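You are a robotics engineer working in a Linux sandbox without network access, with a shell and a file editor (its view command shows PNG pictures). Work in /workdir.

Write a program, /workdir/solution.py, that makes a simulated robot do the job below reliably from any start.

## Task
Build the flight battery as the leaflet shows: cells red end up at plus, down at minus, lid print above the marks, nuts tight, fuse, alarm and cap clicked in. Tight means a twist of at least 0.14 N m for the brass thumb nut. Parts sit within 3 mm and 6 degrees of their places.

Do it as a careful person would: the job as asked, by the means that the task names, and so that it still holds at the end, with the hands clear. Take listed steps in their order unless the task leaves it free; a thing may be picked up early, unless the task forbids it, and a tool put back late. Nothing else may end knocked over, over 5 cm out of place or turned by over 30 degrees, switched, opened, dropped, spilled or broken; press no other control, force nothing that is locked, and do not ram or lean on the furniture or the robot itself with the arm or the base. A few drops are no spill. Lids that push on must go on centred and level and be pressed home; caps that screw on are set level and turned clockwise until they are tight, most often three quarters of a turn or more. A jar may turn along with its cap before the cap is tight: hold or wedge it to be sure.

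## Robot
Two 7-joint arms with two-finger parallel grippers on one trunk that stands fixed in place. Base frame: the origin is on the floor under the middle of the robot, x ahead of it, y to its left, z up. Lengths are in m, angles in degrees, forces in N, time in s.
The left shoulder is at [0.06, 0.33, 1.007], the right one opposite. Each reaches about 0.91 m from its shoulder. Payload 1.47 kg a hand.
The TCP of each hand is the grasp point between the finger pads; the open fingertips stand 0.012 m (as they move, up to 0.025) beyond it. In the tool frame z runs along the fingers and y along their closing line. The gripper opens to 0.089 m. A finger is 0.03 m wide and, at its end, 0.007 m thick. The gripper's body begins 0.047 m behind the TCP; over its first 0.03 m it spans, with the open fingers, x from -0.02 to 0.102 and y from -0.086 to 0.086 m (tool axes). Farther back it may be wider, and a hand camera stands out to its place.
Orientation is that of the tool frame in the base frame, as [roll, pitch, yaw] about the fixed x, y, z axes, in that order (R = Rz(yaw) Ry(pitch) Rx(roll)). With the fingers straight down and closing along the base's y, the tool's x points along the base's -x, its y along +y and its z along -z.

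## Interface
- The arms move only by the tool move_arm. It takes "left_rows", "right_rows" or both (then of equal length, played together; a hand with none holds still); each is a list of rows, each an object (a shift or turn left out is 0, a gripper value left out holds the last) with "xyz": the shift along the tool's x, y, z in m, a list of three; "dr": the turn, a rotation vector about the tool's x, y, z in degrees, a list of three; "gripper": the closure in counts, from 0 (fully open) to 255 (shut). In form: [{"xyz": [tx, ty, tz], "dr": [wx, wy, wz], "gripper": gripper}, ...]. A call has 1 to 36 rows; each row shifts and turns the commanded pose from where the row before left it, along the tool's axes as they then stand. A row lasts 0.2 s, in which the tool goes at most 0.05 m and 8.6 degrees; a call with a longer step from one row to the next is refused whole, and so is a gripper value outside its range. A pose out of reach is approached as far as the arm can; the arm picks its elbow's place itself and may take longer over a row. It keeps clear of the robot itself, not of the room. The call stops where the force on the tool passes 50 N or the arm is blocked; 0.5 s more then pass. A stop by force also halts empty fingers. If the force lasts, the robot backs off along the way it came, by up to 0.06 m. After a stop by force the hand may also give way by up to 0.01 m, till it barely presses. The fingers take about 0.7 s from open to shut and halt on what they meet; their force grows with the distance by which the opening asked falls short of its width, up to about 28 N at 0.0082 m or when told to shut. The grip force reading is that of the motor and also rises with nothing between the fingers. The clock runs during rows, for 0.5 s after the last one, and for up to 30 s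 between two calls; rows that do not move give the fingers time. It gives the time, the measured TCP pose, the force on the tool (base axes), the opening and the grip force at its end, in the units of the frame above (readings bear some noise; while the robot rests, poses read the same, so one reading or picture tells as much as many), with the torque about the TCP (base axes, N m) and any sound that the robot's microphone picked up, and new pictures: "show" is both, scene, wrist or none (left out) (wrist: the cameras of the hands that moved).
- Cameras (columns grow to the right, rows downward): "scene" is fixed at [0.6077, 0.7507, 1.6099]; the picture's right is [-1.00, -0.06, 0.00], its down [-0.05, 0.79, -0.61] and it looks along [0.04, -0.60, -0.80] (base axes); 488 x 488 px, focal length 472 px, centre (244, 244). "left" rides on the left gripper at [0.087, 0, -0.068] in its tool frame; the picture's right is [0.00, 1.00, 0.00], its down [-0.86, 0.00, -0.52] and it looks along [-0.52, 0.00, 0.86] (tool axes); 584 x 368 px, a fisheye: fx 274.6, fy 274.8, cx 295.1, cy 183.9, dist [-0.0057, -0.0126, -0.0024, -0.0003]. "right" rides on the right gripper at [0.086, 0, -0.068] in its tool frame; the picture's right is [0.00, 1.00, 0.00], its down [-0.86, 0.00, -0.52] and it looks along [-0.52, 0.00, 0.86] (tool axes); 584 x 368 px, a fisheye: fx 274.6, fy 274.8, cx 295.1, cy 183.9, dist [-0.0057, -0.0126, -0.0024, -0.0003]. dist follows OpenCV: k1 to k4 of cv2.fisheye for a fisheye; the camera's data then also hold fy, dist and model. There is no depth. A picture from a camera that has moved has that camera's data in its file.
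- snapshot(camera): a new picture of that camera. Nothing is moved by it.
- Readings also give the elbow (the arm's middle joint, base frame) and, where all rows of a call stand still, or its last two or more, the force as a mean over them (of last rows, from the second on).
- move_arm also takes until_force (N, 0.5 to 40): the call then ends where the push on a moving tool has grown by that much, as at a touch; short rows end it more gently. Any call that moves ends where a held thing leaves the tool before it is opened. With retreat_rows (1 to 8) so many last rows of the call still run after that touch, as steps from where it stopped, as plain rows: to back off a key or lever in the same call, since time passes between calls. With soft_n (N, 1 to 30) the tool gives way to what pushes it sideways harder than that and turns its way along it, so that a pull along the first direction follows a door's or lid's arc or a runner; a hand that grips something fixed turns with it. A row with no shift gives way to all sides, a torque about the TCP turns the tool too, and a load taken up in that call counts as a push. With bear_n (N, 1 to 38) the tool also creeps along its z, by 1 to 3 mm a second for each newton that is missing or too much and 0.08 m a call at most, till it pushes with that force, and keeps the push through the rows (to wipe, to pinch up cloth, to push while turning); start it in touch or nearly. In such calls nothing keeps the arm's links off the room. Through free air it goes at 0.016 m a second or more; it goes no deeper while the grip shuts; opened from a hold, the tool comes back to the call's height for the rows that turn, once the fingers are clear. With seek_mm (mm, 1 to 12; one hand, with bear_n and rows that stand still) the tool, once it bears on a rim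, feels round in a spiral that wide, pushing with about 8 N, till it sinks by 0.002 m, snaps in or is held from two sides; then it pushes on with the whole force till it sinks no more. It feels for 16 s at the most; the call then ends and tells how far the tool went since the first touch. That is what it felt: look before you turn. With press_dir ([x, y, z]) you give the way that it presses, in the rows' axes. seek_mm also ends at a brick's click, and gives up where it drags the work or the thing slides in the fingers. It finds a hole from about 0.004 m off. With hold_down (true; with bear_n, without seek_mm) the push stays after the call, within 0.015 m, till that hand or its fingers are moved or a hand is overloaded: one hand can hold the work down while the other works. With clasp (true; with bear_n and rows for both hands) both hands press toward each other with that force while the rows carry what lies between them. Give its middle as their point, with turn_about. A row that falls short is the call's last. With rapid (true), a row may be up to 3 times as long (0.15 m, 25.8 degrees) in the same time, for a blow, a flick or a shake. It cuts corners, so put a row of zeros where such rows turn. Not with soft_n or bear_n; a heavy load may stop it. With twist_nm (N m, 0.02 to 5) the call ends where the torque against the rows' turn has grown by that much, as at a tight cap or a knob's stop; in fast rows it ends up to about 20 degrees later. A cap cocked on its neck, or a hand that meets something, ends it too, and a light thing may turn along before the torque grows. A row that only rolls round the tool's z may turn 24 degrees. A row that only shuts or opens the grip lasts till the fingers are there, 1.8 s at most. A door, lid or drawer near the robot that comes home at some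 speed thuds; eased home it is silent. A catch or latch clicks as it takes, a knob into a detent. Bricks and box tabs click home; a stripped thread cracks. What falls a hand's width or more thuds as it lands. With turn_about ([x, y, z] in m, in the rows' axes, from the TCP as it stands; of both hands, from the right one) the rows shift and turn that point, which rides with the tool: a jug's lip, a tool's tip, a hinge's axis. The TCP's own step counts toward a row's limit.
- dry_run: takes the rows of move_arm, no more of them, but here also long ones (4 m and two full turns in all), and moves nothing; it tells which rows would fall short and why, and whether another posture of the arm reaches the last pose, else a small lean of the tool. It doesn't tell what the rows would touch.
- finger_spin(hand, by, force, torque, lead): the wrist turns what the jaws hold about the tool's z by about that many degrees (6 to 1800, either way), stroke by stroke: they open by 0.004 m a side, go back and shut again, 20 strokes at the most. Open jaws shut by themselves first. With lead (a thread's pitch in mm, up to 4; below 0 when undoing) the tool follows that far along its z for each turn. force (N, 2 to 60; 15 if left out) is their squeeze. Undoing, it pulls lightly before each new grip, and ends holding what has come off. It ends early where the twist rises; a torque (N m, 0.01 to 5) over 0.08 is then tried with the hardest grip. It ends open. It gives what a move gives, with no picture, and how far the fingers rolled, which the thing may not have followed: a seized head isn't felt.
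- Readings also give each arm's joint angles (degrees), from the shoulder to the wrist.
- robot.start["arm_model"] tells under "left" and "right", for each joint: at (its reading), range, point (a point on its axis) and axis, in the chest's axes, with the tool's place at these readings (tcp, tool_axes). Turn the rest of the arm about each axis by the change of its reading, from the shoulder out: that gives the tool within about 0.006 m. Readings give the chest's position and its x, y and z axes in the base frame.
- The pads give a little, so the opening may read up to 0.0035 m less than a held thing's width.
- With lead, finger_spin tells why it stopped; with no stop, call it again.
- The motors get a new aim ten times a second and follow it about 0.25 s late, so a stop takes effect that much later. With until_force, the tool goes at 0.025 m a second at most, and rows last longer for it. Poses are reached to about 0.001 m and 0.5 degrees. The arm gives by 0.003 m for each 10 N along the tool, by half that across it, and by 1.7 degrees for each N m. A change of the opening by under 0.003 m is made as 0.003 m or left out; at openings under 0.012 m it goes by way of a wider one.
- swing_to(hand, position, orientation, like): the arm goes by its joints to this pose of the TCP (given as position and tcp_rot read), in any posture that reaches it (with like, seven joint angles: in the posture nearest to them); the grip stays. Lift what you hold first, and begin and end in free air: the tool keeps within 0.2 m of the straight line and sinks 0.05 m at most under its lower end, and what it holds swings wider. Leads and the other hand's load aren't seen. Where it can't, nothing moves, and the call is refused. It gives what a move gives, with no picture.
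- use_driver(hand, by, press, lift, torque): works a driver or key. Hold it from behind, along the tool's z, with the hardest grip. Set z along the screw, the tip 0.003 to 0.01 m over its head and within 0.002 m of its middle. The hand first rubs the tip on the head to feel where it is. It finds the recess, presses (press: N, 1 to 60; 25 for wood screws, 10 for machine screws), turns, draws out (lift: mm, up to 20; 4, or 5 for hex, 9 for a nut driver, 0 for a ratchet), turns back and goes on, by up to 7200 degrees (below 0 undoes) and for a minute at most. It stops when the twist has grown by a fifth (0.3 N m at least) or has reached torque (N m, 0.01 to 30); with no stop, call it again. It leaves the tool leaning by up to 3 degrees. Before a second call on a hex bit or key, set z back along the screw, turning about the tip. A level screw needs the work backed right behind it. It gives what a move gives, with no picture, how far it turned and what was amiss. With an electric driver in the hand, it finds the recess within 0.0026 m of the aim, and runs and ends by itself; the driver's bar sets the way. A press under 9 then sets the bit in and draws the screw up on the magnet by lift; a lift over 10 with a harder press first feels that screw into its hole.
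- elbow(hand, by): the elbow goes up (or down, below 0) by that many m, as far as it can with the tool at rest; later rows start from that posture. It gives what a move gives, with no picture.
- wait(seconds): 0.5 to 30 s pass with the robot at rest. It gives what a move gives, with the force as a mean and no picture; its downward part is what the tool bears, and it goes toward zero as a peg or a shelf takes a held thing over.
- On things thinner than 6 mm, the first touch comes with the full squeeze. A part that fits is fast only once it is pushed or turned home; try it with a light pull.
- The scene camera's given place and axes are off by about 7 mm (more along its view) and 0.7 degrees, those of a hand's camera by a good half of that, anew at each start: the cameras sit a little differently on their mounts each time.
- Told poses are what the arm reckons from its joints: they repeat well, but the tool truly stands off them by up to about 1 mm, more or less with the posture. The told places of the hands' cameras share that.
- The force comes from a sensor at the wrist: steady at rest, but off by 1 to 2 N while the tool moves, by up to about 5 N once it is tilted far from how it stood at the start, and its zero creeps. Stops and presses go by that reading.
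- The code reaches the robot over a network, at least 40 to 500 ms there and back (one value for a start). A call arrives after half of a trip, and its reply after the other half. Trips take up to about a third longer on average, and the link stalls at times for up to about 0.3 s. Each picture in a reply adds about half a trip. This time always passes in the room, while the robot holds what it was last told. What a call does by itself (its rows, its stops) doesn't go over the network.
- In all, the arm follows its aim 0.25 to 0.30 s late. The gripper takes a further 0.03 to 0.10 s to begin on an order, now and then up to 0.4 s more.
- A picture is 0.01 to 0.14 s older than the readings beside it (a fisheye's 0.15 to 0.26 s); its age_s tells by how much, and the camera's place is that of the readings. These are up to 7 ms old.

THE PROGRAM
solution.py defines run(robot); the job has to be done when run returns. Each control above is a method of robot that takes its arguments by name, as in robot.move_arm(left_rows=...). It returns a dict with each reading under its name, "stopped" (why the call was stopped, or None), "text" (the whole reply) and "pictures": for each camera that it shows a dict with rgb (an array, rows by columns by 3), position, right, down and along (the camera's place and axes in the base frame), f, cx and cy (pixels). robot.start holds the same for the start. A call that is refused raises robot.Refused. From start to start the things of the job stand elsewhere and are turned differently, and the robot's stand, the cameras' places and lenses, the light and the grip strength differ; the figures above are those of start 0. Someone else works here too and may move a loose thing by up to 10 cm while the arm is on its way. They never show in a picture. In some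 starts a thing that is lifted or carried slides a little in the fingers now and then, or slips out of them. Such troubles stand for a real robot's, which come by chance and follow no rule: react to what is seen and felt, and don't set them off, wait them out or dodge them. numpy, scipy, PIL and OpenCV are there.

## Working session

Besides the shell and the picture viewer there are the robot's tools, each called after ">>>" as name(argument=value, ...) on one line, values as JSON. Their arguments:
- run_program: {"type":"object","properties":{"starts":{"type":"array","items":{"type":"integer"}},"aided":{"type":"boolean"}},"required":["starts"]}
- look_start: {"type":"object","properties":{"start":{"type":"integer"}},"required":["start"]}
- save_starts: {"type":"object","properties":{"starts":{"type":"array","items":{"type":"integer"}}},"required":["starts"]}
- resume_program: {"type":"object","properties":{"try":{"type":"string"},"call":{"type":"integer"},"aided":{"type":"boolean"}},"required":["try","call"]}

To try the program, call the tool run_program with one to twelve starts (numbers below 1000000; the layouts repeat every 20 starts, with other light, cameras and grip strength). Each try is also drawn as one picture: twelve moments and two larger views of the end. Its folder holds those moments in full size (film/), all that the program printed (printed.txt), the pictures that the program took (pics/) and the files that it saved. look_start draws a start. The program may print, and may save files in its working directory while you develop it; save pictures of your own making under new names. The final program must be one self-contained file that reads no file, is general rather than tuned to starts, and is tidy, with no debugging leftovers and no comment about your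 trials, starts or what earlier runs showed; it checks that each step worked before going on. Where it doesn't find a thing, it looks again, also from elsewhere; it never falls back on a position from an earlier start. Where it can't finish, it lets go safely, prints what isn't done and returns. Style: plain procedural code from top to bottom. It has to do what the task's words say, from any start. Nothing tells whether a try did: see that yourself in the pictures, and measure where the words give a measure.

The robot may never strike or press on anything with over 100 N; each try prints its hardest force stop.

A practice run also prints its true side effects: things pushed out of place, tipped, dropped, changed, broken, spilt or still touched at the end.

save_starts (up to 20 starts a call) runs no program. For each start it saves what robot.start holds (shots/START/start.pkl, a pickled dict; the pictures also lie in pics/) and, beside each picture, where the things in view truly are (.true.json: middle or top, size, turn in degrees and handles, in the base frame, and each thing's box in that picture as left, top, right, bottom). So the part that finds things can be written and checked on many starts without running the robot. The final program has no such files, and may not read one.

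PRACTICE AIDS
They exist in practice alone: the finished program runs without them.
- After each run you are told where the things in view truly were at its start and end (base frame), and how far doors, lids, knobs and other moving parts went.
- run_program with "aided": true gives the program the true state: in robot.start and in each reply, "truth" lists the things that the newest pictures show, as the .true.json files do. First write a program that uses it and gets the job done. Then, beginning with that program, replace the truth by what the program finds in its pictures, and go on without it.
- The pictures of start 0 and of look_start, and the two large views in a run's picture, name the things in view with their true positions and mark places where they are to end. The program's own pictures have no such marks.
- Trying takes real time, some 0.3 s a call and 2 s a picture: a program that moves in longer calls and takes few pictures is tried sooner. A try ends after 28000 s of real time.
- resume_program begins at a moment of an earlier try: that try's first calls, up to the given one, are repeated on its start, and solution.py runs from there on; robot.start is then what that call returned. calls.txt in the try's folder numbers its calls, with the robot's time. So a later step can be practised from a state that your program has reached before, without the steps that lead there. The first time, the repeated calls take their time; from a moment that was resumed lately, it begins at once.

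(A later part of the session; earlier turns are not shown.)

```bash
cd /workdir/dev; cat src/d_motion.py src/e_grasps.py
```

```text
# ---------------------------------------------------------------- the arms

def joints(hand):
    return np.array(readings[hand + "_joint angles"], float)


def shoulder(hand):
    return np.add(readings["chest position"], readings["arm_model"][hand]["point"][0])


def side_of(hand):
    return np.sign(shoulder(hand)[1])


def chain(hand, angles):
    """For rows of joint angles: the tool's poses, and a point on each joint's axis with that axis."""
    model = readings["arm_model"][hand]
    poses = np.tile(frame(readings["chest position"], np.transpose(readings["chest axes"])), (len(angles), 1, 1))
    axes, points = unit(np.array(model["axis"])), np.array(model["point"])
    turns = twisted(np.pad((angles - model["at"])[..., None] * DEGREE * axes, ((0, 0), (0, 0), (3, 0))))
    turns[..., :3, 3] = points - np.einsum("nkij,kj->nki", turns[..., :3, :3], points)
    pivots, directions = np.zeros((2, len(angles), 7, 3))
    for k in range(7):
        pivots[:, k], directions[:, k] = poses[:, :3] @ np.r_[points[k], 1], poses[:, :3, :3] @ axes[k]
        poses = poses @ turns[:, k]
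    return poses @ frame(model["tcp"], np.transpose(model["tool_axes"])), pivots, directions


def stretch(hand, poses):
    """The share of its length that the arm needs for these tool poses."""
    along = poses[..., :3, 2]
    flange = poses[..., :3, 3] - 0.247 * along - shoulder(hand)
    depth = (flange * along).sum(-1)
    return np.hypot(depth, np.linalg.norm(flange - depth[..., None] * along, axis=-1) - 0.076) / 0.649


def solve_joints(hand, poses, angles):
    """Joint angles for the poses from these first guesses, with the elbow up, and which of them succeeded."""
    limits = np.array(readings["arm_model"][hand]["range"]) + (7, -7)
    for step in range(32):
        reached, pivots, axes = chain(hand, angles)
        error = np.c_[poses[:, :3, 3] - reached[:, :3, 3],
                      0.2 * turn_vector(poses[:, :3, :3] @ reached[:, :3, :3].swapaxes(1, 2))]
        slopes = np.concatenate([np.cross(axes, reached[:, None, :3, 3] - pivots), 0.2 * axes], 2) * DEGREE
        wish = np.zeros_like(angles)
        if step < 22:
            wish[:, 2], wish[:, 6] = -0.4 * angles[:, 2], np.clip(angles[:, 6], -155, 155) - angles[:, 6]
        rest = error - np.einsum("nk,nki->ni", wish, slopes)
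        change = wish + (slopes @ np.linalg.solve(slopes.swapaxes(1, 2) @ slopes + 3e-8 * np.eye(6), rest[..., None]))[..., 0]
        largest = np.abs(change).max(1, keepdims=True)
        if largest.max() < 0.05:
            break
        angles = np.clip(angles + change * 25 / np.maximum(largest, 25), *limits.T)
    return angles, np.linalg.norm(error, axis=1) < MM


def posture(hand, pose):
    """An easy posture for a tool pose, or None."""
    if stretch(hand, pose) > 0.992:
        return None
    out = pose[:3, 3] - 0.247 * pose[:3, 2] - shoulder(hand)
    heading = np.arctan2(out[1], out[0]) / DEGREE * readings["arm_model"][hand]["axis"][0][2]
    lean = np.arcsin(pose[:3, 2] @ unit(out * (1, 1, 0))) / DEGREE
    guess = np.array([heading, 15, 0, 95, 0, 70 - lean, 0])
    (reached,), _, (axes,) = chain(hand, guess[None])
    left = reached[:3, :3].T @ pose[:3, :3]
    roll = np.arctan2(left[1, 0] - left[0, 1], left[0, 0] + left[1, 1]) / DEGREE * np.sign(axes[6] @ reached[:3, 2])
    rolls = [roll] if abs(roll) < 120 else [roll, roll - 360 * np.sign(roll)]
    angles, solved = solve_joints(hand, np.array([pose] * len(rolls)),
                                  np.array([np.r_[guess[:6], np.clip(roll, -160, 160)] for roll in rolls]))
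    return min(angles[solved], key=strain, default=None)


def strain(angles):
    """A cost for a posture that is twisted, stretched or near a joint's end."""
    return (abs(angles[2]) + max(abs(angles[4]) - 60, 0) + 2 * max(abs(angles[6]) - 140, 0)
            + max(50 - angles[3], 0) + max(angles[3] - 155, 0)) / 30


def arm_balls(hand, angles):
    """Centres and radii of balls that cover an arm from its elbow to the gripper."""
    (pose,), (pivots,), _ = chain(hand, angles[None])
    centres = np.r_[np.linspace(pivots[3], pivots[5], 6), carry(pose, np.outer((-0.19, -0.25), Z))]
    return centres, np.array([0.075, 0.065, 0.06, 0.06, 0.06, 0.07, 0.05, 0.055])


# ---------------------------------------------------------------- keeping clear

def cloud_of(bodies):
    return np.concatenate([np.zeros((0, 3))] + [carry(body["pose"], body["shape"]["skin"]) for body in bodies])


def obstacles(hand, *left_out):
    """Points on all that a hand must keep off, the other arm included."""
    centres, radii = arm_balls(OTHER[hand], joints(OTHER[hand]))
    arm = (centres[:, None] + radii[:, None, None] * SIGHTS[::2]).reshape(-1, 3)
    held = [holding[hand]["thing"]] if hand in holding else []
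    return np.r_[cloud_of(all_but(*left_out, *held) + [hand_thing(OTHER[hand])]), arm]


def gap(shape, pose, cloud, enough=0.04):
    """The room between a body and a cloud of points, up to what is enough."""
    points = carry(inverse(pose), cloud)
    points = points[(np.abs(points - shape["middle"]) < shape["half"] + enough).all(1)]
    return min([enough] + [distance_to(block, points).min() for block in shape["blocks"]
                           if len(points) and block["colour"] != "hole"])


def arm_gap(hand, angles, cloud):
    centres, radii = arm_balls(hand, angles)
    apart = np.sqrt(((cloud[::3, None] - centres) ** 2).sum(2).min(0))
    return (np.minimum(apart, centres[:, 2] - TABLE) - radii).min()


def room_at(hand, pose, cloud):
    """The room round a hand and what it holds at a tool pose."""
    bodies = [(hand_thing(hand)["shape"], pose)]
    if hand in holding:
        bodies.append((holding[hand]["thing"]["shape"], pose @ holding[hand]["pose"]))
    return min(min(gap(shape, at, cloud), height_of(shape, at)) for shape, at in bodies)


# ---------------------------------------------------------------- moving

def squeeze_of(grip):
    """The opening to ask for the full grip."""
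    return max(grip["width"] - 9 * MM, 0)


def note(reply):
    """Takes in a reply's readings. What a hand holds goes along with it, as long as it keeps the fingers apart."""
    readings.update({name: value for name, value in reply.items() if name != "pictures"})
    sounds.append(str(reply.get("heard")))
    for hand, hold in list(holding.items()):
        thing = hold["thing"]
        thing["pose"] = tool(hand) @ hold["pose"]
        if readings[hand + "_gripper_width"] < squeeze_of(hold["grip"]) + 1.2 * MM:
            del holding[hand]
            things[:] = all_but(thing)
            raise Setback(f"the {thing['kind']} slipped out of the fingers")
    return reply


def rows_through(start, poses, pace):
    """Rows that lead through the poses, and the pose in which they end. Each makes up for the last one's rounding."""
    rows, at = [], start
    for begin, end in zip([start, *poses], poses):
        twist = twist_between(begin, end)
        count = int(max(np.linalg.norm(twist[:3]) / pace, np.linalg.norm(twist[3:]) / DEGREE / 7)) + 1
        for pose in begin @ twisted(np.outer(np.arange(1, count + 1) / count, twist)):
            step = twist_between(at, pose)
            rows.append({"xyz": step[:3].round(4).tolist(), "dr": np.degrees(step[3:]).round(1).tolist()})
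            at = at @ twisted(np.r_[rows[-1]["xyz"], np.radians(rows[-1]["dr"])])
    return rows, at


def move(robot, hand, *poses, pace=0.03, **guard):
    """Moves the tool straight through the poses; gives why it stopped early, or None. Rows count from the
    commanded pose, about which the measured one scatters, so that pose is kept track of."""
    rows, end = rows_through(aims.pop(hand, tool(hand)), poses, pace)
    for first in range(0, len(rows), 36):
        stopped = note(robot.move_arm(**{hand + "_rows": rows[first:first + 36]}, **guard))["stopped"]
        if stopped:
            return stopped
    if apart(end, tool(hand)) < 3 * MM:
        aims[hand] = end @ twisted(twist_between(end, tool(hand)) * np.repeat((0.25, 0.7), 3))
    return None


def set_opening(robot, hand, width):
    counts = np.interp(-width / MM, (-88.8, -66.8, -44, -22.1, -12, 0), (0, 64, 128, 192, 220, 255))
    note(robot.move_arm(**{hand + "_rows": [{"gripper": round(counts)}]}))


def raised(hand, pose, height):
    """A pose that much higher, and nearer to the shoulder where the arm would be too short."""
    pose = shifted(pose, height * Z)
    inward = unit((shoulder(hand) - pose[:3, 3]) * (1, 1, 0))
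    return shifted(pose, inward * min(height, 0.7 * max(stretch(hand, pose) - 0.97, 0)))


def straight_is_clear(hand, start, end, cloud, margin):
    twist = twist_between(start, end)
    count = int(np.linalg.norm(twist[:3]) / 0.02 + np.linalg.norm(twist[3:]) / DEGREE / 8) + 1
    return all(room_at(hand, start @ twisted(twist * k / count), cloud) > margin for k in range(1, count))


def swing_is_clear(hand, start, end, cloud):
    count = int(np.abs(end - start).max() / 5) + 4
    path = np.linspace(start, end, count)
    return all(room_at(hand, pose, cloud) > 0.022 and arm_gap(hand, angles, cloud) > 0.005
               for angles, pose in zip(path, chain(hand, path)[0]))


def exits(hand, pose, angles, cloud, margin):
    """Poses in free air that a straight line joins with this one, upward or toward the hand's own side,
    each with its distance and its posture."""
    homeward = unit((parking(hand)[:3, 3] - pose[:3, 3]) * (1, 1, 0))
    steps = (0, 0), (0.04, 0), (0.09, 0), (0.15, 0), (0.22, 0), (0.04, 0.08), (0.1, 0.14)
    ends = np.array([raised(hand, shifted(pose, aside * homeward), height) for height, aside in steps])
    postures, solved = solve_joints(hand, ends, np.array([angles] * len(ends)))
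    postures[0] = angles
    return [(apart(pose, end), end, at) for end, at in zip(ends[solved], postures[solved])
            if room_at(hand, end, cloud) > 0.025 and arm_gap(hand, at, cloud) > 0.005
            and straight_is_clear(hand, pose, end, cloud, margin)]


def route(hand, goal):
    """A clear way to a pose: where to rise to, where to swing to and in which posture. None if there is none."""
    start, cloud = tool(hand), obstacles(hand)
    margin = min(room_at(hand, start, cloud), room_at(hand, goal, cloud), 0.012) - 3 * MM
    final = posture(hand, goal)
    if final is None:
        return None
    if (np.abs(final - joints(hand)).max() < 25 and np.linalg.norm(twist_between(start, goal)[3:]) < 25 * DEGREE
            and straight_is_clear(hand, start, goal, cloud, margin)):
        return start, None, None
    pairs = product(exits(hand, start, joints(hand), cloud, margin), exits(hand, goal, final, cloud, margin))
    for (_, rise, first), (_, top, last) in sorted(pairs, key=lambda pair: np.hypot(pair[0][0], pair[1][0])):
        if swing_is_clear(hand, first, last, cloud):
            return rise, top, last
    return None


def apart(one, other):
    return np.linalg.norm(one[:3, 3] - other[:3, 3])


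def swing(robot, hand, pose, angles):
    """Moves by the joints to a pose in a posture; where that is refused, leads the tool along the same curve."""
    aims.pop(hand, None)
    euler = Rotation.from_matrix(pose[:3, :3]).as_euler("xyz", degrees=True)
    try:
        reply = robot.swing_to(hand=hand, position=pose[:3, 3].tolist(), orientation=euler.tolist(), like=angles.tolist())
    except robot.Refused:
        count = int(np.abs(angles - joints(hand)).max() / 6) + 3
        return move(robot, hand, *chain(hand, np.linspace(joints(hand), angles, count)[1:-1])[0], pose)
    return note(reply)["stopped"]


def travel(robot, hand, goal, make_way=True):
    """Brings the tool to a pose through free air; the other arm steps aside if it has to."""
    way, other = route(hand, goal), OTHER[hand]
    if way is None:
        return (make_way and other not in holding and not is_parked(other) and park(robot, other)
                and travel(robot, hand, goal, False))
    rise, top, angles = way
    stopped = ((apart(rise, tool(hand)) > MM and move(robot, hand, rise))
               or (top is not None and swing(robot, hand, top, angles))
               or ((top is None or apart(top, goal) > MM) and move(robot, hand, goal)))
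    return not stopped and apart(tool(hand), goal) < 4 * MM


def pointing(heading, lean, roll=0):
    """The fingers down and leaning toward a heading; with no roll the camera is on that side."""
    return turn(Z, heading) @ turn(Y, -lean) @ np.diag([1.0, -1, -1]) @ turn(Z, roll)


def parking(hand):
    return frame((0.42, 0.5 * side_of(hand), 1.0), pointing(0, 15))


def is_parked(hand):
    return apart(tool(hand), parking(hand)) < 0.02


def park(robot, hand):
    return is_parked(hand) or travel(robot, hand, parking(hand), False)


# ---------------------------------------------------------------- looking

CAMERA = frame((0.0865, 0, -0.068), np.transpose([(0, 1, 0), (-0.8556, 0, -0.5177), (-0.5177, 0, 0.8556)]))


def pictures(robot, *hands):
    """Fresh pictures from the hands' cameras, taken at rest."""
    note(robot.wait(seconds=0.5))
    return [view_from(hand, robot.snapshot(camera=hand)["pictures"][hand]) for hand in hands]


def aimed(rotation, spot, distance, above=0):
    """The tool pose whose camera sees the spot at a distance, so many degrees above the picture's middle."""
    return frame(spot - rotation @ carry(CAMERA, turn(X, above) @ Z * distance), rotation)


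def viewpoints(hand, spot, distance, wish, marks, others, reserved=()):
    """Tool poses with room, best first, from which the camera sees the marks past the other things.
    The wish gives the cost of each direction from the spot to the camera."""
    out = spot - shoulder(hand)
    ahead = np.arctan2(out[1], out[0]) / DEGREE
    rotations = [pointing(ahead, 0, roll) for roll in range(-150, 151, 30)]
    rotations += [pointing(ahead + side, lean, roll) for side in range(-160, 181, 20) for lean in (15, 30, 45, 60, 72)
                  for roll in (range(-150, 181, 30) if lean < 50 else (0, -40, 40, -80, 80)) if abs(side) + lean < 190]
    choices = list(product(rotations, (1, 1.25, 1.6), (-5, 8, 20)))
    poses = np.array([aimed(rotation, spot, distance * scale, above) for rotation, scale, above in choices])
    eyes = (poses @ CAMERA)[:, :3, 3]
    turning = np.linalg.norm(turn_vector(poses[:, :3, :3] @ tool(hand)[:3, :3].T), axis=1)
    across = np.maximum(side_of(hand) * (spot[1] - poses[:, 1, 3] + 0.1 * poses[:, 1, 2]) + 0.04, 0)
    costs = wish(unit(eyes - spot)) + 0.3 * turning + 25 * across * (OTHER[hand] in holding)
    costs += [3 * scale + abs(above - 8) / 40 for _, scale, above in choices]
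    usable = np.flatnonzero((stretch(hand, poses) < 0.98) & (poses[:, 2, 3] > TABLE + 0.045))
    cloud, found = np.r_[obstacles(hand), cloud_of(reserved)], []
    for k in usable[np.argsort(costs[usable])]:
        while found and min(found)[0] <= costs[k]:
            yield poses[found.pop(found.index(min(found)))[1]]
        if room_at(hand, poses[k], cloud) > 0.025 and (hidden := blocked(eyes[k], marks, others).mean()) < 0.7:
            angles = posture(hand, poses[k])
            if angles is not None and strain(angles) < 2.5 and arm_gap(hand, angles, cloud) > 0.02:
                found.append((costs[k] + 3 * hidden + 0.3 * strain(angles), k))
    yield from (poses[k] for _, k in sorted(found))


def take_viewpoint(robot, hand, poses):
    return any(travel(robot, hand, pose, False) for _, pose in zip(range(5), poses))


# ---------------------------------------------------------------- choosing grips

def pinch(spot, axis, width, depth, cost=0.0, fitting=True):
    """A place where the pads may bear on a part, and how far up the pads it should lie."""
    return {"spot": np.array(spot) * MM, "axis": axis, "width": width * MM, "depth": depth * MM,
            "cost": cost, "fitting": fitting}


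PINCHES = {
    "base": [*[pinch((x, 0, 14), Y, 42, 5) for x in (-33, 33)], *[pinch((x, 0, 46), Y, 42, 7, 2) for x in (-87, 87)]],
    "cell": [pinch((0, 0, z), Y, 21, 7) for z in (8, 62)],
    "grid": [pinch((0, 0, 6), Y, 28, 4), *[pinch((x, 0, 19), X, 22, 5, 2, False) for x in (-88, 88)]],
    "link": [pinch((0, 0, 11.5), Y, 5.6, 4), pinch((0, 0, 10), X, 18, 3.5, 1), pinch((0, 0, 0.6), X, 42, 4, 3, False)],
    "panel": [pinch((0, 0, 83), Y, 3, 6)],
    "lid": [pinch((0, 0, 7), Y, 42, 5), pinch((SOCKETS["alarm"], 0, 17), X, 24, 2.2, 3, False)],
    "nut": [pinch((0, 0, 10), Y, 20, 5)],
    "fuse": [pinch((0, 0, 13), X, 29, 4, 0.3), pinch((0, 0, 13), Y, 8, 6), pinch((0, 0, 6.2), Z, 27.6, 3, 2, False)],
    "alarm": [pinch((0, 0, 13), X, 23.6, 5, 0.3), pinch((0, 0, 13), Y, 13.6, 6), pinch((0, 0, 7.6), Z, 27.6, 4, 2, False)],
    "cap": [pinch((0, 0, 10), X, 18.6, 4, 0.3), pinch((0, 0, 10), Y, 10, 6), pinch((0, 0, 4.5), Z, 23, 3.5, 2, False)],
}
# Where on the pad a pinch may lie: mm across it, the share of the pinch's depth, and a cost.
PAD_PLACES = [*[(across, share, abs(across + 1) / 12 + 1.5 * (1 - share))
                for across in (-11.5, -7, 0, 5, 9) for share in (1, 0.6)],
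              (-13.5, 0.6, 2), (11, 0.6, 2), (-14.5, 0.35, 2.8), (12, 0.35, 2.8)]


@lru_cache(maxsize=None)
def grips_of(kind):
    """All the tool's poses in a part's frame that put a pinch between the pads."""
    grips = []
    for hold, sign, angle, (across, share, cost) in product(PINCHES[kind], (1, -1), range(0, 360, 6), PAD_PLACES):
        along = turn(hold["axis"], angle) @ (Y if hold["axis"] is Z else -Z)
        rotation = np.c_[np.cross(sign * hold["axis"], along), sign * hold["axis"], along]
        position = hold["spot"] + rotation @ (-across * MM, 0, share * hold["depth"] - tip_at(hold["width"]))
        pose = frame(position, rotation)
        if gap(hand_shape(round(hold["width"] / MM) + 1), pose, shape_of(kind)["skin"], MM) > 0:
            fitting = hold["fitting"] and (kind != "nut" or angle == across == 0)
            grips.append({**hold, "kind": kind, "pose": pose, "cost": hold["cost"] + cost, "fitting": fitting})
    return grips


def symmetries(kind):
    """The turns that leave a part as it is."""
    step = {"cell": 15, "nut": 15, "base": 360, "lid": 360}.get(kind, 180)
    return np.array([frame(rotation=turn(Z, angle)) for angle in range(0, 360, step)])


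def pick_variants(thing):
    """The poses in which a thing may be taken, with their costs. A panel also lets itself be taken askew."""
    pose, kind = thing["pose"], thing["kind"]
    if kind in ("cell", "nut"):
        pose = pose @ frame(rotation=turn(Z, np.degrees(np.arctan2(pose[2, 1], pose[2, 0])) if abs(pose[2, 2]) < 0.98
                                          else -np.degrees(np.arctan2(pose[1, 0], pose[0, 0])) * pose[2, 2]))
    elif kind == "panel" and pose[2, 2] < 0:
        pose = flipped(thing["shape"], pose, X, 180)
    spot, skews = PINCHES[kind][0]["spot"], range(-24, 25, 4) if kind == "panel" else [0]
    poses = [pose @ same @ frame(spot, turn(X, skew)) @ frame(-spot) for skew in skews for same in symmetries(kind)]
    return np.array(poses), np.repeat(np.abs(skews) / 5, len(symmetries(kind)))


def effort(hand, poses, width, approach=0.07 * Z):
    """A first cost for tool poses, from their lean and reach, also at the start of the approach to them.
    It is endless where a corner would be in the table."""
    tip = tip_at(width) / MM
    corners = np.array([(-15.5, 0, tip), (12.2, 0, tip), (15, 0, tip - 1.2), (118, 0, -56), (-63, 0, -78)]) * MM
    usable = ((poses[..., 2, :3] @ corners.T).min(-1) + poses[..., 2, 3] > TABLE) & (poses[..., 2, 2] < 0.05)
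    costs, poses = np.full(usable.shape, np.inf), poses[usable]
    lean = np.degrees(np.arccos(np.clip(-poses[:, 2, 2], -1, 1)))
    reach = np.maximum(stretch(hand, poses), stretch(hand, frame(approach) @ poses))
    costs[usable] = np.where(reach < 0.988, (lean / 40) ** 1.5 + 20 * np.maximum(reach - 0.94, 0), np.inf)
    return costs


def way_out(pose):
    """The direction nearest to straight up in which open fingers leave what is between them."""
    return unit(Z - pose[2, 1] * pose[:3, 1])


def hand_room(width, pose, cloud, rises=(0,)):
    shape = hand_shape(round(width / MM))
    room = height_of(shape, pose)
    for rise in rises:
        if room > 0:
            room = min(room, gap(shape, shifted(pose, rise * way_out(pose)), cloud, 4 * MM))
    return room


def best_stand(hand, grip, poses, costs, cloud, parts, limit):
    """The cheapest of the tool poses that the hand reaches with room to open: its cost, index and opening.
    Each pose has the part's pose that goes with it."""
    best, skin = (limit, None, None), shape_of(grip["kind"])["skin"]
    order = np.argsort(costs)[:np.count_nonzero(costs < limit)][:120]
    order = order[height_of(hand_shape(round(grip["width"] / MM)), poses[order]) > 0.7 * MM] if len(order) else order
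    for k in order[:12]:
        if costs[k] >= best[0] or hand_room(grip["width"], poses[k], cloud) < 0.5 * MM:
            continue
        with_part = np.r_[cloud, carry(parts[k], skin)]
        plays = np.array([2.5, 5, 8, 11]) * MM
        rooms = np.array([hand_room(grip["width"] + 2 * play, poses[k], with_part, (0, 0.008, 0.02, 0.04)) for play in plays])
        rooms = np.minimum(rooms[:-1], 3 * MM) * np.where(rooms[1:] > 0.5 * MM, 1, 0.5)
        room, play = max(zip(rooms, plays), key=lambda pair: pair[0] + 0.1 * pair[1])
        cost = costs[k] + 0.4 * (3 - room / MM)
        angles = posture(hand, poses[k]) if room > 0.5 * MM and cost < best[0] else None
        if angles is not None and cost + strain(angles) < best[0] and arm_gap(hand, angles, cloud) > 0.01:
            best = cost + strain(angles), k, grip["width"] + 2 * play
    return best


def plan_transfer(thing, goals, goal_costs, way_in=None):
    """The best hand and grip to take a thing and set it at one of the goals, or None. A part that is to be
    fitted there has a way in, and needs a grip that is good for that."""
    starts, start_costs = pick_variants(thing)
    fitting, approach = way_in is not None, 0.07 * Z if way_in is None else way_in
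    cloud, options = cloud_of(all_but(thing)), []
    for hand, grip in product(HANDS, grips_of(thing["kind"])):
        costs = effort(hand, starts @ grip["pose"], grip["width"]) + start_costs
        if costs.min() < np.inf and (grip["fitting"] or not fitting):
            least = (effort(hand, goals @ grip["pose"], grip["width"], approach) + goal_costs).min()
            costs += sum(1.5 for old in shunned if old["hand"] == hand and old["grip"]["kind"] == grip["kind"]
                         and np.linalg.norm(twist_between(old["grip"]["pose"], grip["pose"])[3:]) < 20 * DEGREE)
            options.append((grip["cost"] + costs.min() + least, least, hand, grip, costs))
    best, plan = 40, None
    for bound, least, hand, grip, costs in sorted(options, key=lambda option: option[0]):
        if bound > best - 0.4:
            break
        pick_cost, start, opening = best_stand(hand, grip, starts @ grip["pose"], costs, cloud,
                                               [thing["pose"]] * len(starts), best - grip["cost"] - least)
        if start is not None:
            stands = goals @ grip["pose"]
            costs = effort(hand, stands, grip["width"], approach) + goal_costs
            place_cost, goal, release = best_stand(hand, grip, stands, costs, cloud, goals, best - grip["cost"] - pick_cost)
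            if goal is not None:
                best = grip["cost"] + pick_cost + place_cost
                plan = {"hand": hand, "grip": grip, "pick": inverse(thing["pose"]) @ starts[start] @ grip["pose"],
                        "opening": opening, "goal": goals[goal], "release": release, "cost": best}
    return plan


def resting_places(thing, rotations, spots, margin, others):
    """For each rotation and spot, the pose in which a thing rests there on the bare table or a bare board,
    and the room that it has, where that is over the margin."""
    shape, boards = thing["shape"], [other for other in others if other["kind"] in BOARDS]
    holders = cloud_of(boards)
    cloud = np.r_[cloud_of(other for other in others if other["kind"] not in BOARDS),
                  holders[holders[:, 2] > TABLE + 11 * MM]]
    for rotation, spot in product(rotations, spots):
        pose = frame((*spot, TABLE), rotation) @ frame(-shape["middle"])
        corners = carry(pose, shape["corners"])
        level = TABLE if corners[:, 0].min() > 0.51 and np.abs(corners[:, 1]).max() < 0.56 else np.nan
        for board in boards:
            plate = board["shape"]["blocks"][0]
            beyond = (np.abs(carry(inverse(board["pose"]), corners)[:, :2]) - plate["half"][:2]).max(1)
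            level += 2 * plate["half"][2] if beyond.max() < -5 * MM else 0 if beyond.min() > 8 * MM else np.nan
        pose = shifted(pose, (level - corners[:, 2].min()) * Z)
        if np.isfinite(level) and (room := gap(shape, pose, cloud, 0.07)) > margin:
            yield pose, room


def staging_goals(thing, pose, up):
    """Ways to let go of a thing so that it comes to rest as in this pose, turned any way, with their costs.
    A side that should be up and is not had best point at the robot: a leaning hand can take it from there.
    A plug does not stay upright."""
    shape, goals, costs = thing["shape"], [], []
    middle = frame(carry(pose, shape["middle"]))
    turns = np.array([middle @ frame(rotation=turn(Z, yaw)) @ inverse(middle)
                      for yaw in range(0, 360, 20 if is_small(thing) else 180)])
    lean = {"link": 22, "nut": 12, "cell": 5}.get(thing["kind"], 0) * (pose[2, :3] @ up > 0.9)
    for axis, angle in [(X, 0), *product((X, Y), (-lean / 2, lean / 2, -lean, lean) if lean else ())]:
        leaning = flipped(shape, pose, axis, angle)
        upright_cost = 20 if thing["kind"] in SOCKETS else 1.5 * abs(angle) / max(lean, 1)
        for drop in (0, 3, 6):
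            poses = turns @ shifted(leaning, (drop * MM - height_of(shape, leaning)) * Z)
            ups = poses[:, :3, :3] @ up
            goals += list(poses)
            costs += list(np.where(ups[:, 2] > 0.9, upright_cost, 10 + 6 * (ups[:, 0] > -0.7)) + drop / 4)
    return goals, np.array(costs)


def staging_choices(thing, up, target, keep_off=0.0):
    """Goals for a thing with the wanted side up, or else on its side, at a few free places in front of the robot,
    and their costs. Places with room beside the target are best."""
    long, goals, costs = not is_small(thing), [], []
    spots = [spot for spot in product(np.arange(0.55, 0.75, 0.03), np.arange(-0.54, 0.55, 0.03))
             if np.linalg.norm(spot - target[:2]) > keep_off]
    side = X if thing["kind"] in ("cell", "nut") else Y
    stays_up = long or (thing["pose"][2, :3] @ up > 0.8 and thing["kind"] not in SOCKETS)

    def price(pose, room):
        return (4 * abs(pose[1, 3] - target[1]) + 5 * abs(pose[0, 3] - 0.57) + 25 * (0.07 - room)
                + 3 * (apart(pose, thing["pose"]) < 0.05))

    for rest in [up] if stays_up else [up, side, -side]:
        rotations = [turn(Z, yaw) @ turn_onto(rest, Z) for yaw in ((50, 70, 90, 110, 130) if long else (0,))]
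        places, kept = resting_places(thing, rotations, spots, 0.012 if long else 0.025, all_but(thing)), []
        for pose, room in sorted(places, key=lambda place: price(*place)):
            if len(kept) < (14 if long else 5) and all(apart(pose, other) > (0.06 if long else 0.13) for other in kept):
                kept.append(pose)
                more_goals, more_costs = staging_goals(thing, pose, up)
                goals, costs = goals + more_goals, np.r_[costs, more_costs + price(pose, room)]
    require(goals, f"there is no room to set the {thing['kind']} down")
    return np.array(goals), costs


def plan_staging(thing, up, goals, way_in):
    """A plan to set a part down such that it can be fitted from there, or failing that, a step nearer to it."""
    stages, costs = staging_choices(thing, up, goals[0][:3, 3])
    before, tried = thing["pose"], []
    while len(tried) < 6 and (plan := plan_transfer(thing, stages, costs)):
        thing["pose"] = settled(thing["shape"], plan["goal"])
        sequel = plan_transfer(thing, goals, np.zeros(len(goals)), way_in)
        thing["pose"] = before
        if sequel:
            return plan
        tried.append(plan)
        costs = np.where([sameness(thing["kind"], stage, plan["goal"]) < 0.02 for stage in stages], np.inf, costs)
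        if before[2, :3] @ up < -0.8:
            break
    return tried[0] if tried else None
```

```bash
cd /workdir/dev; cat src/f_handling.py
```

```text
# ---------------------------------------------------------------- taking stock

STOCK = {"tray": 1, "rack": 1, "base": 1, "lid": 1, "panel": 2, "cell": 6, "grid": 1,
         "fuse": 1, "cap": 1, "link": 3, "nut": 2, "alarm": 1}
OPEN = 0.0888
HELD_DOUBT = spread((1.5, 0.25, 1.5), (0.5, 3, 0.7))  # in the tool's axes: a held thing slides and turns along the pads
PACK_DOUBT = spread((2, 2, 0.7), (0.1, 0.1, 1))
VIEW_DOUBTS = [spread(0.15, 0.05), spread(1.5, 0.3)]  # of the working hand's camera and of the other one
WIDE_REACHES = (10, 6, 3, 2, 2, 1.5)


def of_kind(kind):
    return [thing for thing in things if thing["kind"] == kind]


def from_above(hand, x, y, height, heading=0):
    """The tool pose whose camera looks straight down on a place on the hand's own side."""
    return aimed(pointing(-heading * side_of(hand), 31), np.array([x, y * side_of(hand), TABLE]), height)


def calibrate_camera(robot, hand):
    for x, y in ((0.55, 0.55), (0.75, 0.55), (0.55, 0.2), (0.65, 0.4)):
        if travel(robot, hand, from_above(hand, x, y, 0.35)):
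            views = []
            for width in (0.012, 0.044, OPEN):
                set_opening(robot, hand, width)
                views += pictures(robot, hand)
            if calibrate(hand, views):
                return True
    return False


def look_over_table(robot, aside):
    views = []
    for hand in (hand for hand in HANDS if hand not in holding):
        park(robot, OTHER[hand])
        set_opening(robot, hand, OPEN)
        for x, y, heading in ((0.6, 0.42, 0), (0.82, 0.38, 0), (0.79, 0.12, 15), (0.58, 0.12, 15)):
            if any(travel(robot, hand, from_above(hand, x - aside, y + aside, height, heading)) for height in (0.29, 0.34)):
                views += pictures(robot, hand)
        park(robot, hand)
    return views


def is_there(group, views, doubt, least=0.55):
    """Whether the pictures show a group of things about where it should be; it is measured on the way."""
    before = [thing["pose"] for thing in group]
    views = views_of(views, middle_of(group[0]), group[0]["shape"]["radius"])
    (good, count), = measure([group], views, [doubt], [spread(1, 0.3)] * len(views), WIDE_REACHES[is_small(group[0]) * 2:])
    there = good > least * (count + 10)
    for thing, pose in zip(group, before):
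        thing["pose"] = thing["pose"] if there else pose
    return there


def host_of(place):
    return next(thing for thing in of_kind(place["host"]) if "fitted" in thing)


def place_pack(pose):
    """Puts the base level on the table at a pose, and all fitted parts on their seats."""
    base, = of_kind("base")
    base["pose"] = frame((*pose[:2, 3], TABLE), turn_onto(pose[:3, 2], Z) @ pose[:3, :3])
    for kind in ("grid", "lid", None):
        for thing in things:
            if thing.get("fitted") and kind in (thing["kind"], None):
                thing["pose"] = host_of(thing["fitted"])["pose"] @ thing["fitted"]["pose"]


def pack_with(host=None):
    """The fitted parts that show where the pack is, with this one or else the top one first."""
    place_pack(of_kind("base")[0]["pose"])
    parts = [thing for kind in ("lid", "grid", "base") for thing in of_kind(kind) if "fitted" in thing]
    return sorted(parts, key=lambda thing: thing is not host)


def find_pack(views):
    """Finds the pack as far as it is built, after it may have been pushed aside."""
    if is_there(pack_with(), views, PACK_DOUBT):
        return
    parts, before = pack_parts(), of_kind("base")[0]["pose"]
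    kind = f"pack of {len(parts)}"
    BLOCKS[kind] = [{**block, "mid": carry(inverse(before) @ part["pose"], block["mid"])}
                    for part in sorted(parts, key=lambda part: list(BLOCKS).index(part["kind"]))
                    for block in part["shape"]["blocks"]]
    things[:] = all_but(*parts)
    expect(views, things)
    found = search(kind, views, before[:3, 3], 0.2)
    things.extend(parts)
    pose = require(found, "the pack is not to be seen")["pose"]
    place_pack(pose @ frame(rotation=turn(Z, 180 * (pose[:3, 0] @ before[:3, 0] < 0))))


def take_stock(robot, aside):
    """Looks over the whole table, and finds all that is not where it was or has not been found yet."""
    views = look_over_table(robot, aside)
    things[:] = [thing for thing in things if "fitted" in thing or thing["kind"] in BOARDS
                 or is_there([thing], views, spread(1, 1))]
    if pack_parts():
        find_pack(views)
    expect(views, things)
    for kind, count in STOCK.items():
        side = {"tray": -1, "rack": 1}.get(kind, 0)
        while len(of_kind(kind)) < count and (thing := search(kind, views, np.array([0.7, 0.35 * side]), 0.33 if side else 1)):
            things.append(thing)
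            for view in views:
                paint(view, thing)
    boards = [thing for thing in things if thing["kind"] in BOARDS]
    measure([[board] for board in boards], views, [spread((8, 8, 0.3), (0.2, 0.2, 4))] * len(boards), reaches=(6, 4, 3, 2))


def close_views(robot, thing, count):
    """Pictures of a thing from nearby and from different sides."""
    spot, views = middle_of(thing), []
    marks = carry(thing["pose"], thing["shape"]["skin"])
    marks = marks[marks[:, 2] > spot[2]]
    marks = marks[::max(len(marks) // 30, 1)]

    def wish(sights):
        earlier = [unit(view["camera"][:3, 3] - spot) for view in views]
        return 4 * np.abs(sights[:, 2] - 0.7) + sum(4 * np.maximum(sights @ sight - 0.4, 0) for sight in earlier)

    for hand in sorted(HANDS, key=lambda hand: np.linalg.norm(shoulder(hand) - spot)):
        if len(views) < count and hand not in holding:
            park(robot, OTHER[hand])
            set_opening(robot, hand, OPEN)
            while len(views) < count and take_viewpoint(robot, hand, viewpoints(
                    hand, spot, 0.135 + 0.45 * thing["shape"]["radius"], wish, marks, all_but(thing))):
                views += pictures(robot, hand)
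    return views


def inspect(robot, thing):
    """Finds a loose thing's pose from nearby, also if it has been shifted. Gives the pictures."""
    kind = thing["kind"]
    for _ in range(3):
        views, spot = close_views(robot, thing, 2 if kind in ("cell", "panel") else 3), middle_of(thing)
        require(views, f"no camera gets near the {kind}")
        things[:] = all_but(thing)
        expect(views, things)
        found = thing_near(kind, views, spot, [thing["pose"]])
        if found["match"] < 0.4 or found["fit"] < 0.55:
            found = require(search(kind, views, spot, 0.14), f"the {kind} is not where it was")
        thing["pose"] = found["pose"]
        things.append(thing)
        if np.linalg.norm(middle_of(thing) - spot) < 0.03:
            return views
    raise Setback(f"the {kind} does not stay put")


# ---------------------------------------------------------------- taking and setting down

def feel_way(robot, hand, goal, force=5):
    """Moves to a pose, slowly at the end, until it is there or something is felt. Gives the distance left."""
    way = goal[:3, 3] - tool(hand)[:3, 3]
    if np.linalg.norm(way) < 9 * MM or not move(robot, hand, shifted(goal, -6 * MM * unit(way)), pace=3 * MM,
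                                                until_force=force):
        move(robot, hand, goal, pace=1 * MM, until_force=force)
    return (goal[:3, 3] - tool(hand)[:3, 3]) @ unit(way)


def commanded(hand):
    return aims.get(hand, tool(hand))


def rise(robot, hand, height):
    """Draws open fingers up and off what is between them."""
    pose = commanded(hand)
    move(robot, hand, shifted(pose, height * way_out(pose)), pace=0.01)


def pick(robot, thing, plan, views):
    """Takes a thing as planned, after a last look from just above it, and lifts it."""
    hand, grip, kind = plan["hand"], plan["grip"], thing["kind"]
    shunned.append(plan)
    sounds.clear()
    park(robot, OTHER[hand])
    set_opening(robot, hand, OPEN)
    stand = thing["pose"] @ plan["pick"]
    require(any(travel(robot, hand, shifted(stand, height * way_out(stand))) for height in (0.05, 0.08)),
            f"there is no clear way to the {kind}")
    last, expected = pictures(robot, hand), thing["pose"]
    (good, count), = measure([[thing]], last, [spread(2, 2)])
    thing["pose"] = expected
    require(good >= 0.45 * count, f"the {kind} is not where it was")
    measure([[thing]], last + views, [spread(3, 4)], [spread(0.15, 0.05)] + [spread(0.8, 0.3)] * len(views))
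    stand = thing["pose"] @ plan["pick"]
    set_opening(robot, hand, plan["opening"])
    move(robot, hand, shifted(stand, 0.04 * way_out(stand)))
    left = feel_way(robot, hand, stand)
    if left < 2.5 * MM:
        if left > 0.7 * MM:
            rise(robot, hand, 0.7 * MM)
        set_opening(robot, hand, squeeze_of(grip))
    width = readings[hand + "_gripper_width"]
    if left >= 2.5 * MM or not max(squeeze_of(grip) + 1.5 * MM, grip["width"] - 4 * MM) < width < grip["width"] + 5 * MM:
        let_go(robot, hand, plan["opening"])
        raise Setback(f"the fingers did not close on the {kind}")
    off = twist_between(tool(hand), stand)[:3] * (1, 0, 1)
    holding[hand] = {"thing": thing, "grip": grip, "pose": frame(off) @ inverse(grip["pose"])}
    require(not move(robot, hand, shifted(commanded(hand), 0.016 * Z), pace=4 * MM)
            and not move(robot, hand, raised(hand, commanded(hand), 0.025), pace=0.01), f"the {kind} is stuck")


def let_go(robot, hand, opening):
    holding.pop(hand, None)
    set_opening(robot, hand, opening)
    rise(robot, hand, 0.045)


def tool_for(hand, goal):
    """The tool pose that has the held thing at a goal."""
    return goal @ inverse(holding[hand]["pose"])


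def follow_slide(hand, views):
    """Finds by its colours how the held thing has slid and turned between the pads."""
    thing, pads = holding[hand]["thing"], tool(hand) @ frame(0.015 * Z)
    expect(views, all_but(thing))
    score, steps = scorer(thing["shape"], views, middle_of(thing)), np.arange(-3, 4)
    for shift, angle in ((4 * MM, 12 * DEGREE), (2 * MM, 4 * DEGREE), (1 * MM, 1.5 * DEGREE)):
        slides = twisted(np.array([(x * shift, 0, z * shift, 0, a * angle, 0) for x, z, a in product(steps, repeat=3)]))
        poses = pads @ slides @ inverse(pads) @ thing["pose"]
        thing["pose"] = poses[score(poses)[0].argmax()]


def centred(pose, grip):
    """The nearest pose in the tool frame that has the grip's pinch square and midway between the pads."""
    axis = pose[:3, :3] @ grip["axis"]
    rotation = turn_onto(axis, np.sign(axis[1]) * Y) @ pose[:3, :3]
    return frame(carry(pose, grip["spot"]) * (1, 0, 1) - rotation @ grip["spot"], rotation)


def measure_held(hand, views, others=(), doubts=()):
    """Measures the held thing in the fingers, and other groups with it. Gives the share of each that fits."""
    thing, results = holding[hand]["thing"], []
    thing["pose"] = tool(hand) @ centred(holding[hand]["pose"], holding[hand]["grip"])
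    before = [other["pose"] for other in things]
    for slid in (False, True):
        if slid:
            set_poses(before)
            follow_slide(hand, views)
        fits = measure([[thing], *others], views, [HELD_DOUBT, *doubts], VIEW_DOUBTS[:len(views)], WIDE_REACHES,
                       [tool(hand)[:3, :3]] + [np.eye(3)] * len(others))
        results.append((fits[:, 0] / (fits[:, 1] + 5), [other["pose"] for other in things]))
        if results[0][0][0] > 0.72 and apart(thing["pose"], tool(hand) @ holding[hand]["pose"]) < 2 * MM:
            break
    shares, poses = max(results, key=lambda result: result[0][0])
    set_poses(poses if shares[0] > 0.3 else before)
    holding[hand]["pose"] = inverse(tool(hand)) @ thing["pose"]
    return shares


def set_poses(poses):
    for thing, pose in zip(things, poses):
        thing["pose"] = pose


def set_down(robot, hand, goal, release):
    """Carries the held thing to a goal on the table and leaves it there."""
    require(any(travel(robot, hand, shifted(tool_for(hand, goal), height * Z)) for height in (0.04, 0.08)),
            "there is no clear way to set a part down")
    measure_held(hand, pictures(robot, hand))
    stand = tool_for(hand, goal)
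    stand = shifted(stand, max(MM - height_of(hand_shape(round(release / MM)), stand), -0.5 * MM) * Z)
    move(robot, hand, shifted(stand, 0.035 * Z))
    feel_way(robot, hand, stand, 4)
    let_go(robot, hand, release)


def transfer(robot, thing, views, plan):
    """Takes a thing and sets it down as planned."""
    pick(robot, thing, require(plan, f"no grip on the {thing['kind']} is within reach"), views)
    set_down(robot, plan["hand"], plan["goal"], plan["release"])
    shunned.pop()


def put_away(robot, hand):
    """Lifts the held thing clear and sets it down on a free place."""
    thing, grip, cloud = holding[hand]["thing"], holding[hand]["grip"], obstacles(hand)
    stands = [shifted(commanded(hand), height * Z) for height in (0, 0.03, 0.06, 0.09, 0.12)]
    move(robot, hand, next((stand for stand in stands if room_at(hand, stand, cloud) > 0.015), stands[-1]), pace=5 * MM)
    park(robot, OTHER[hand])
    measure_held(hand, pictures(robot, hand))
    goals, costs = staging_choices(thing, thing.get("up", Z), middle_of(thing))
    stands = tool_for(hand, goals)
    _, best, release = best_stand(hand, grip, stands, costs + effort(hand, stands, grip["width"]),
                                  cloud_of(all_but(thing)), goals, 40)
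    require(best is not None, f"the {thing['kind']} cannot be set down")
    set_down(robot, hand, goals[best], release)
```

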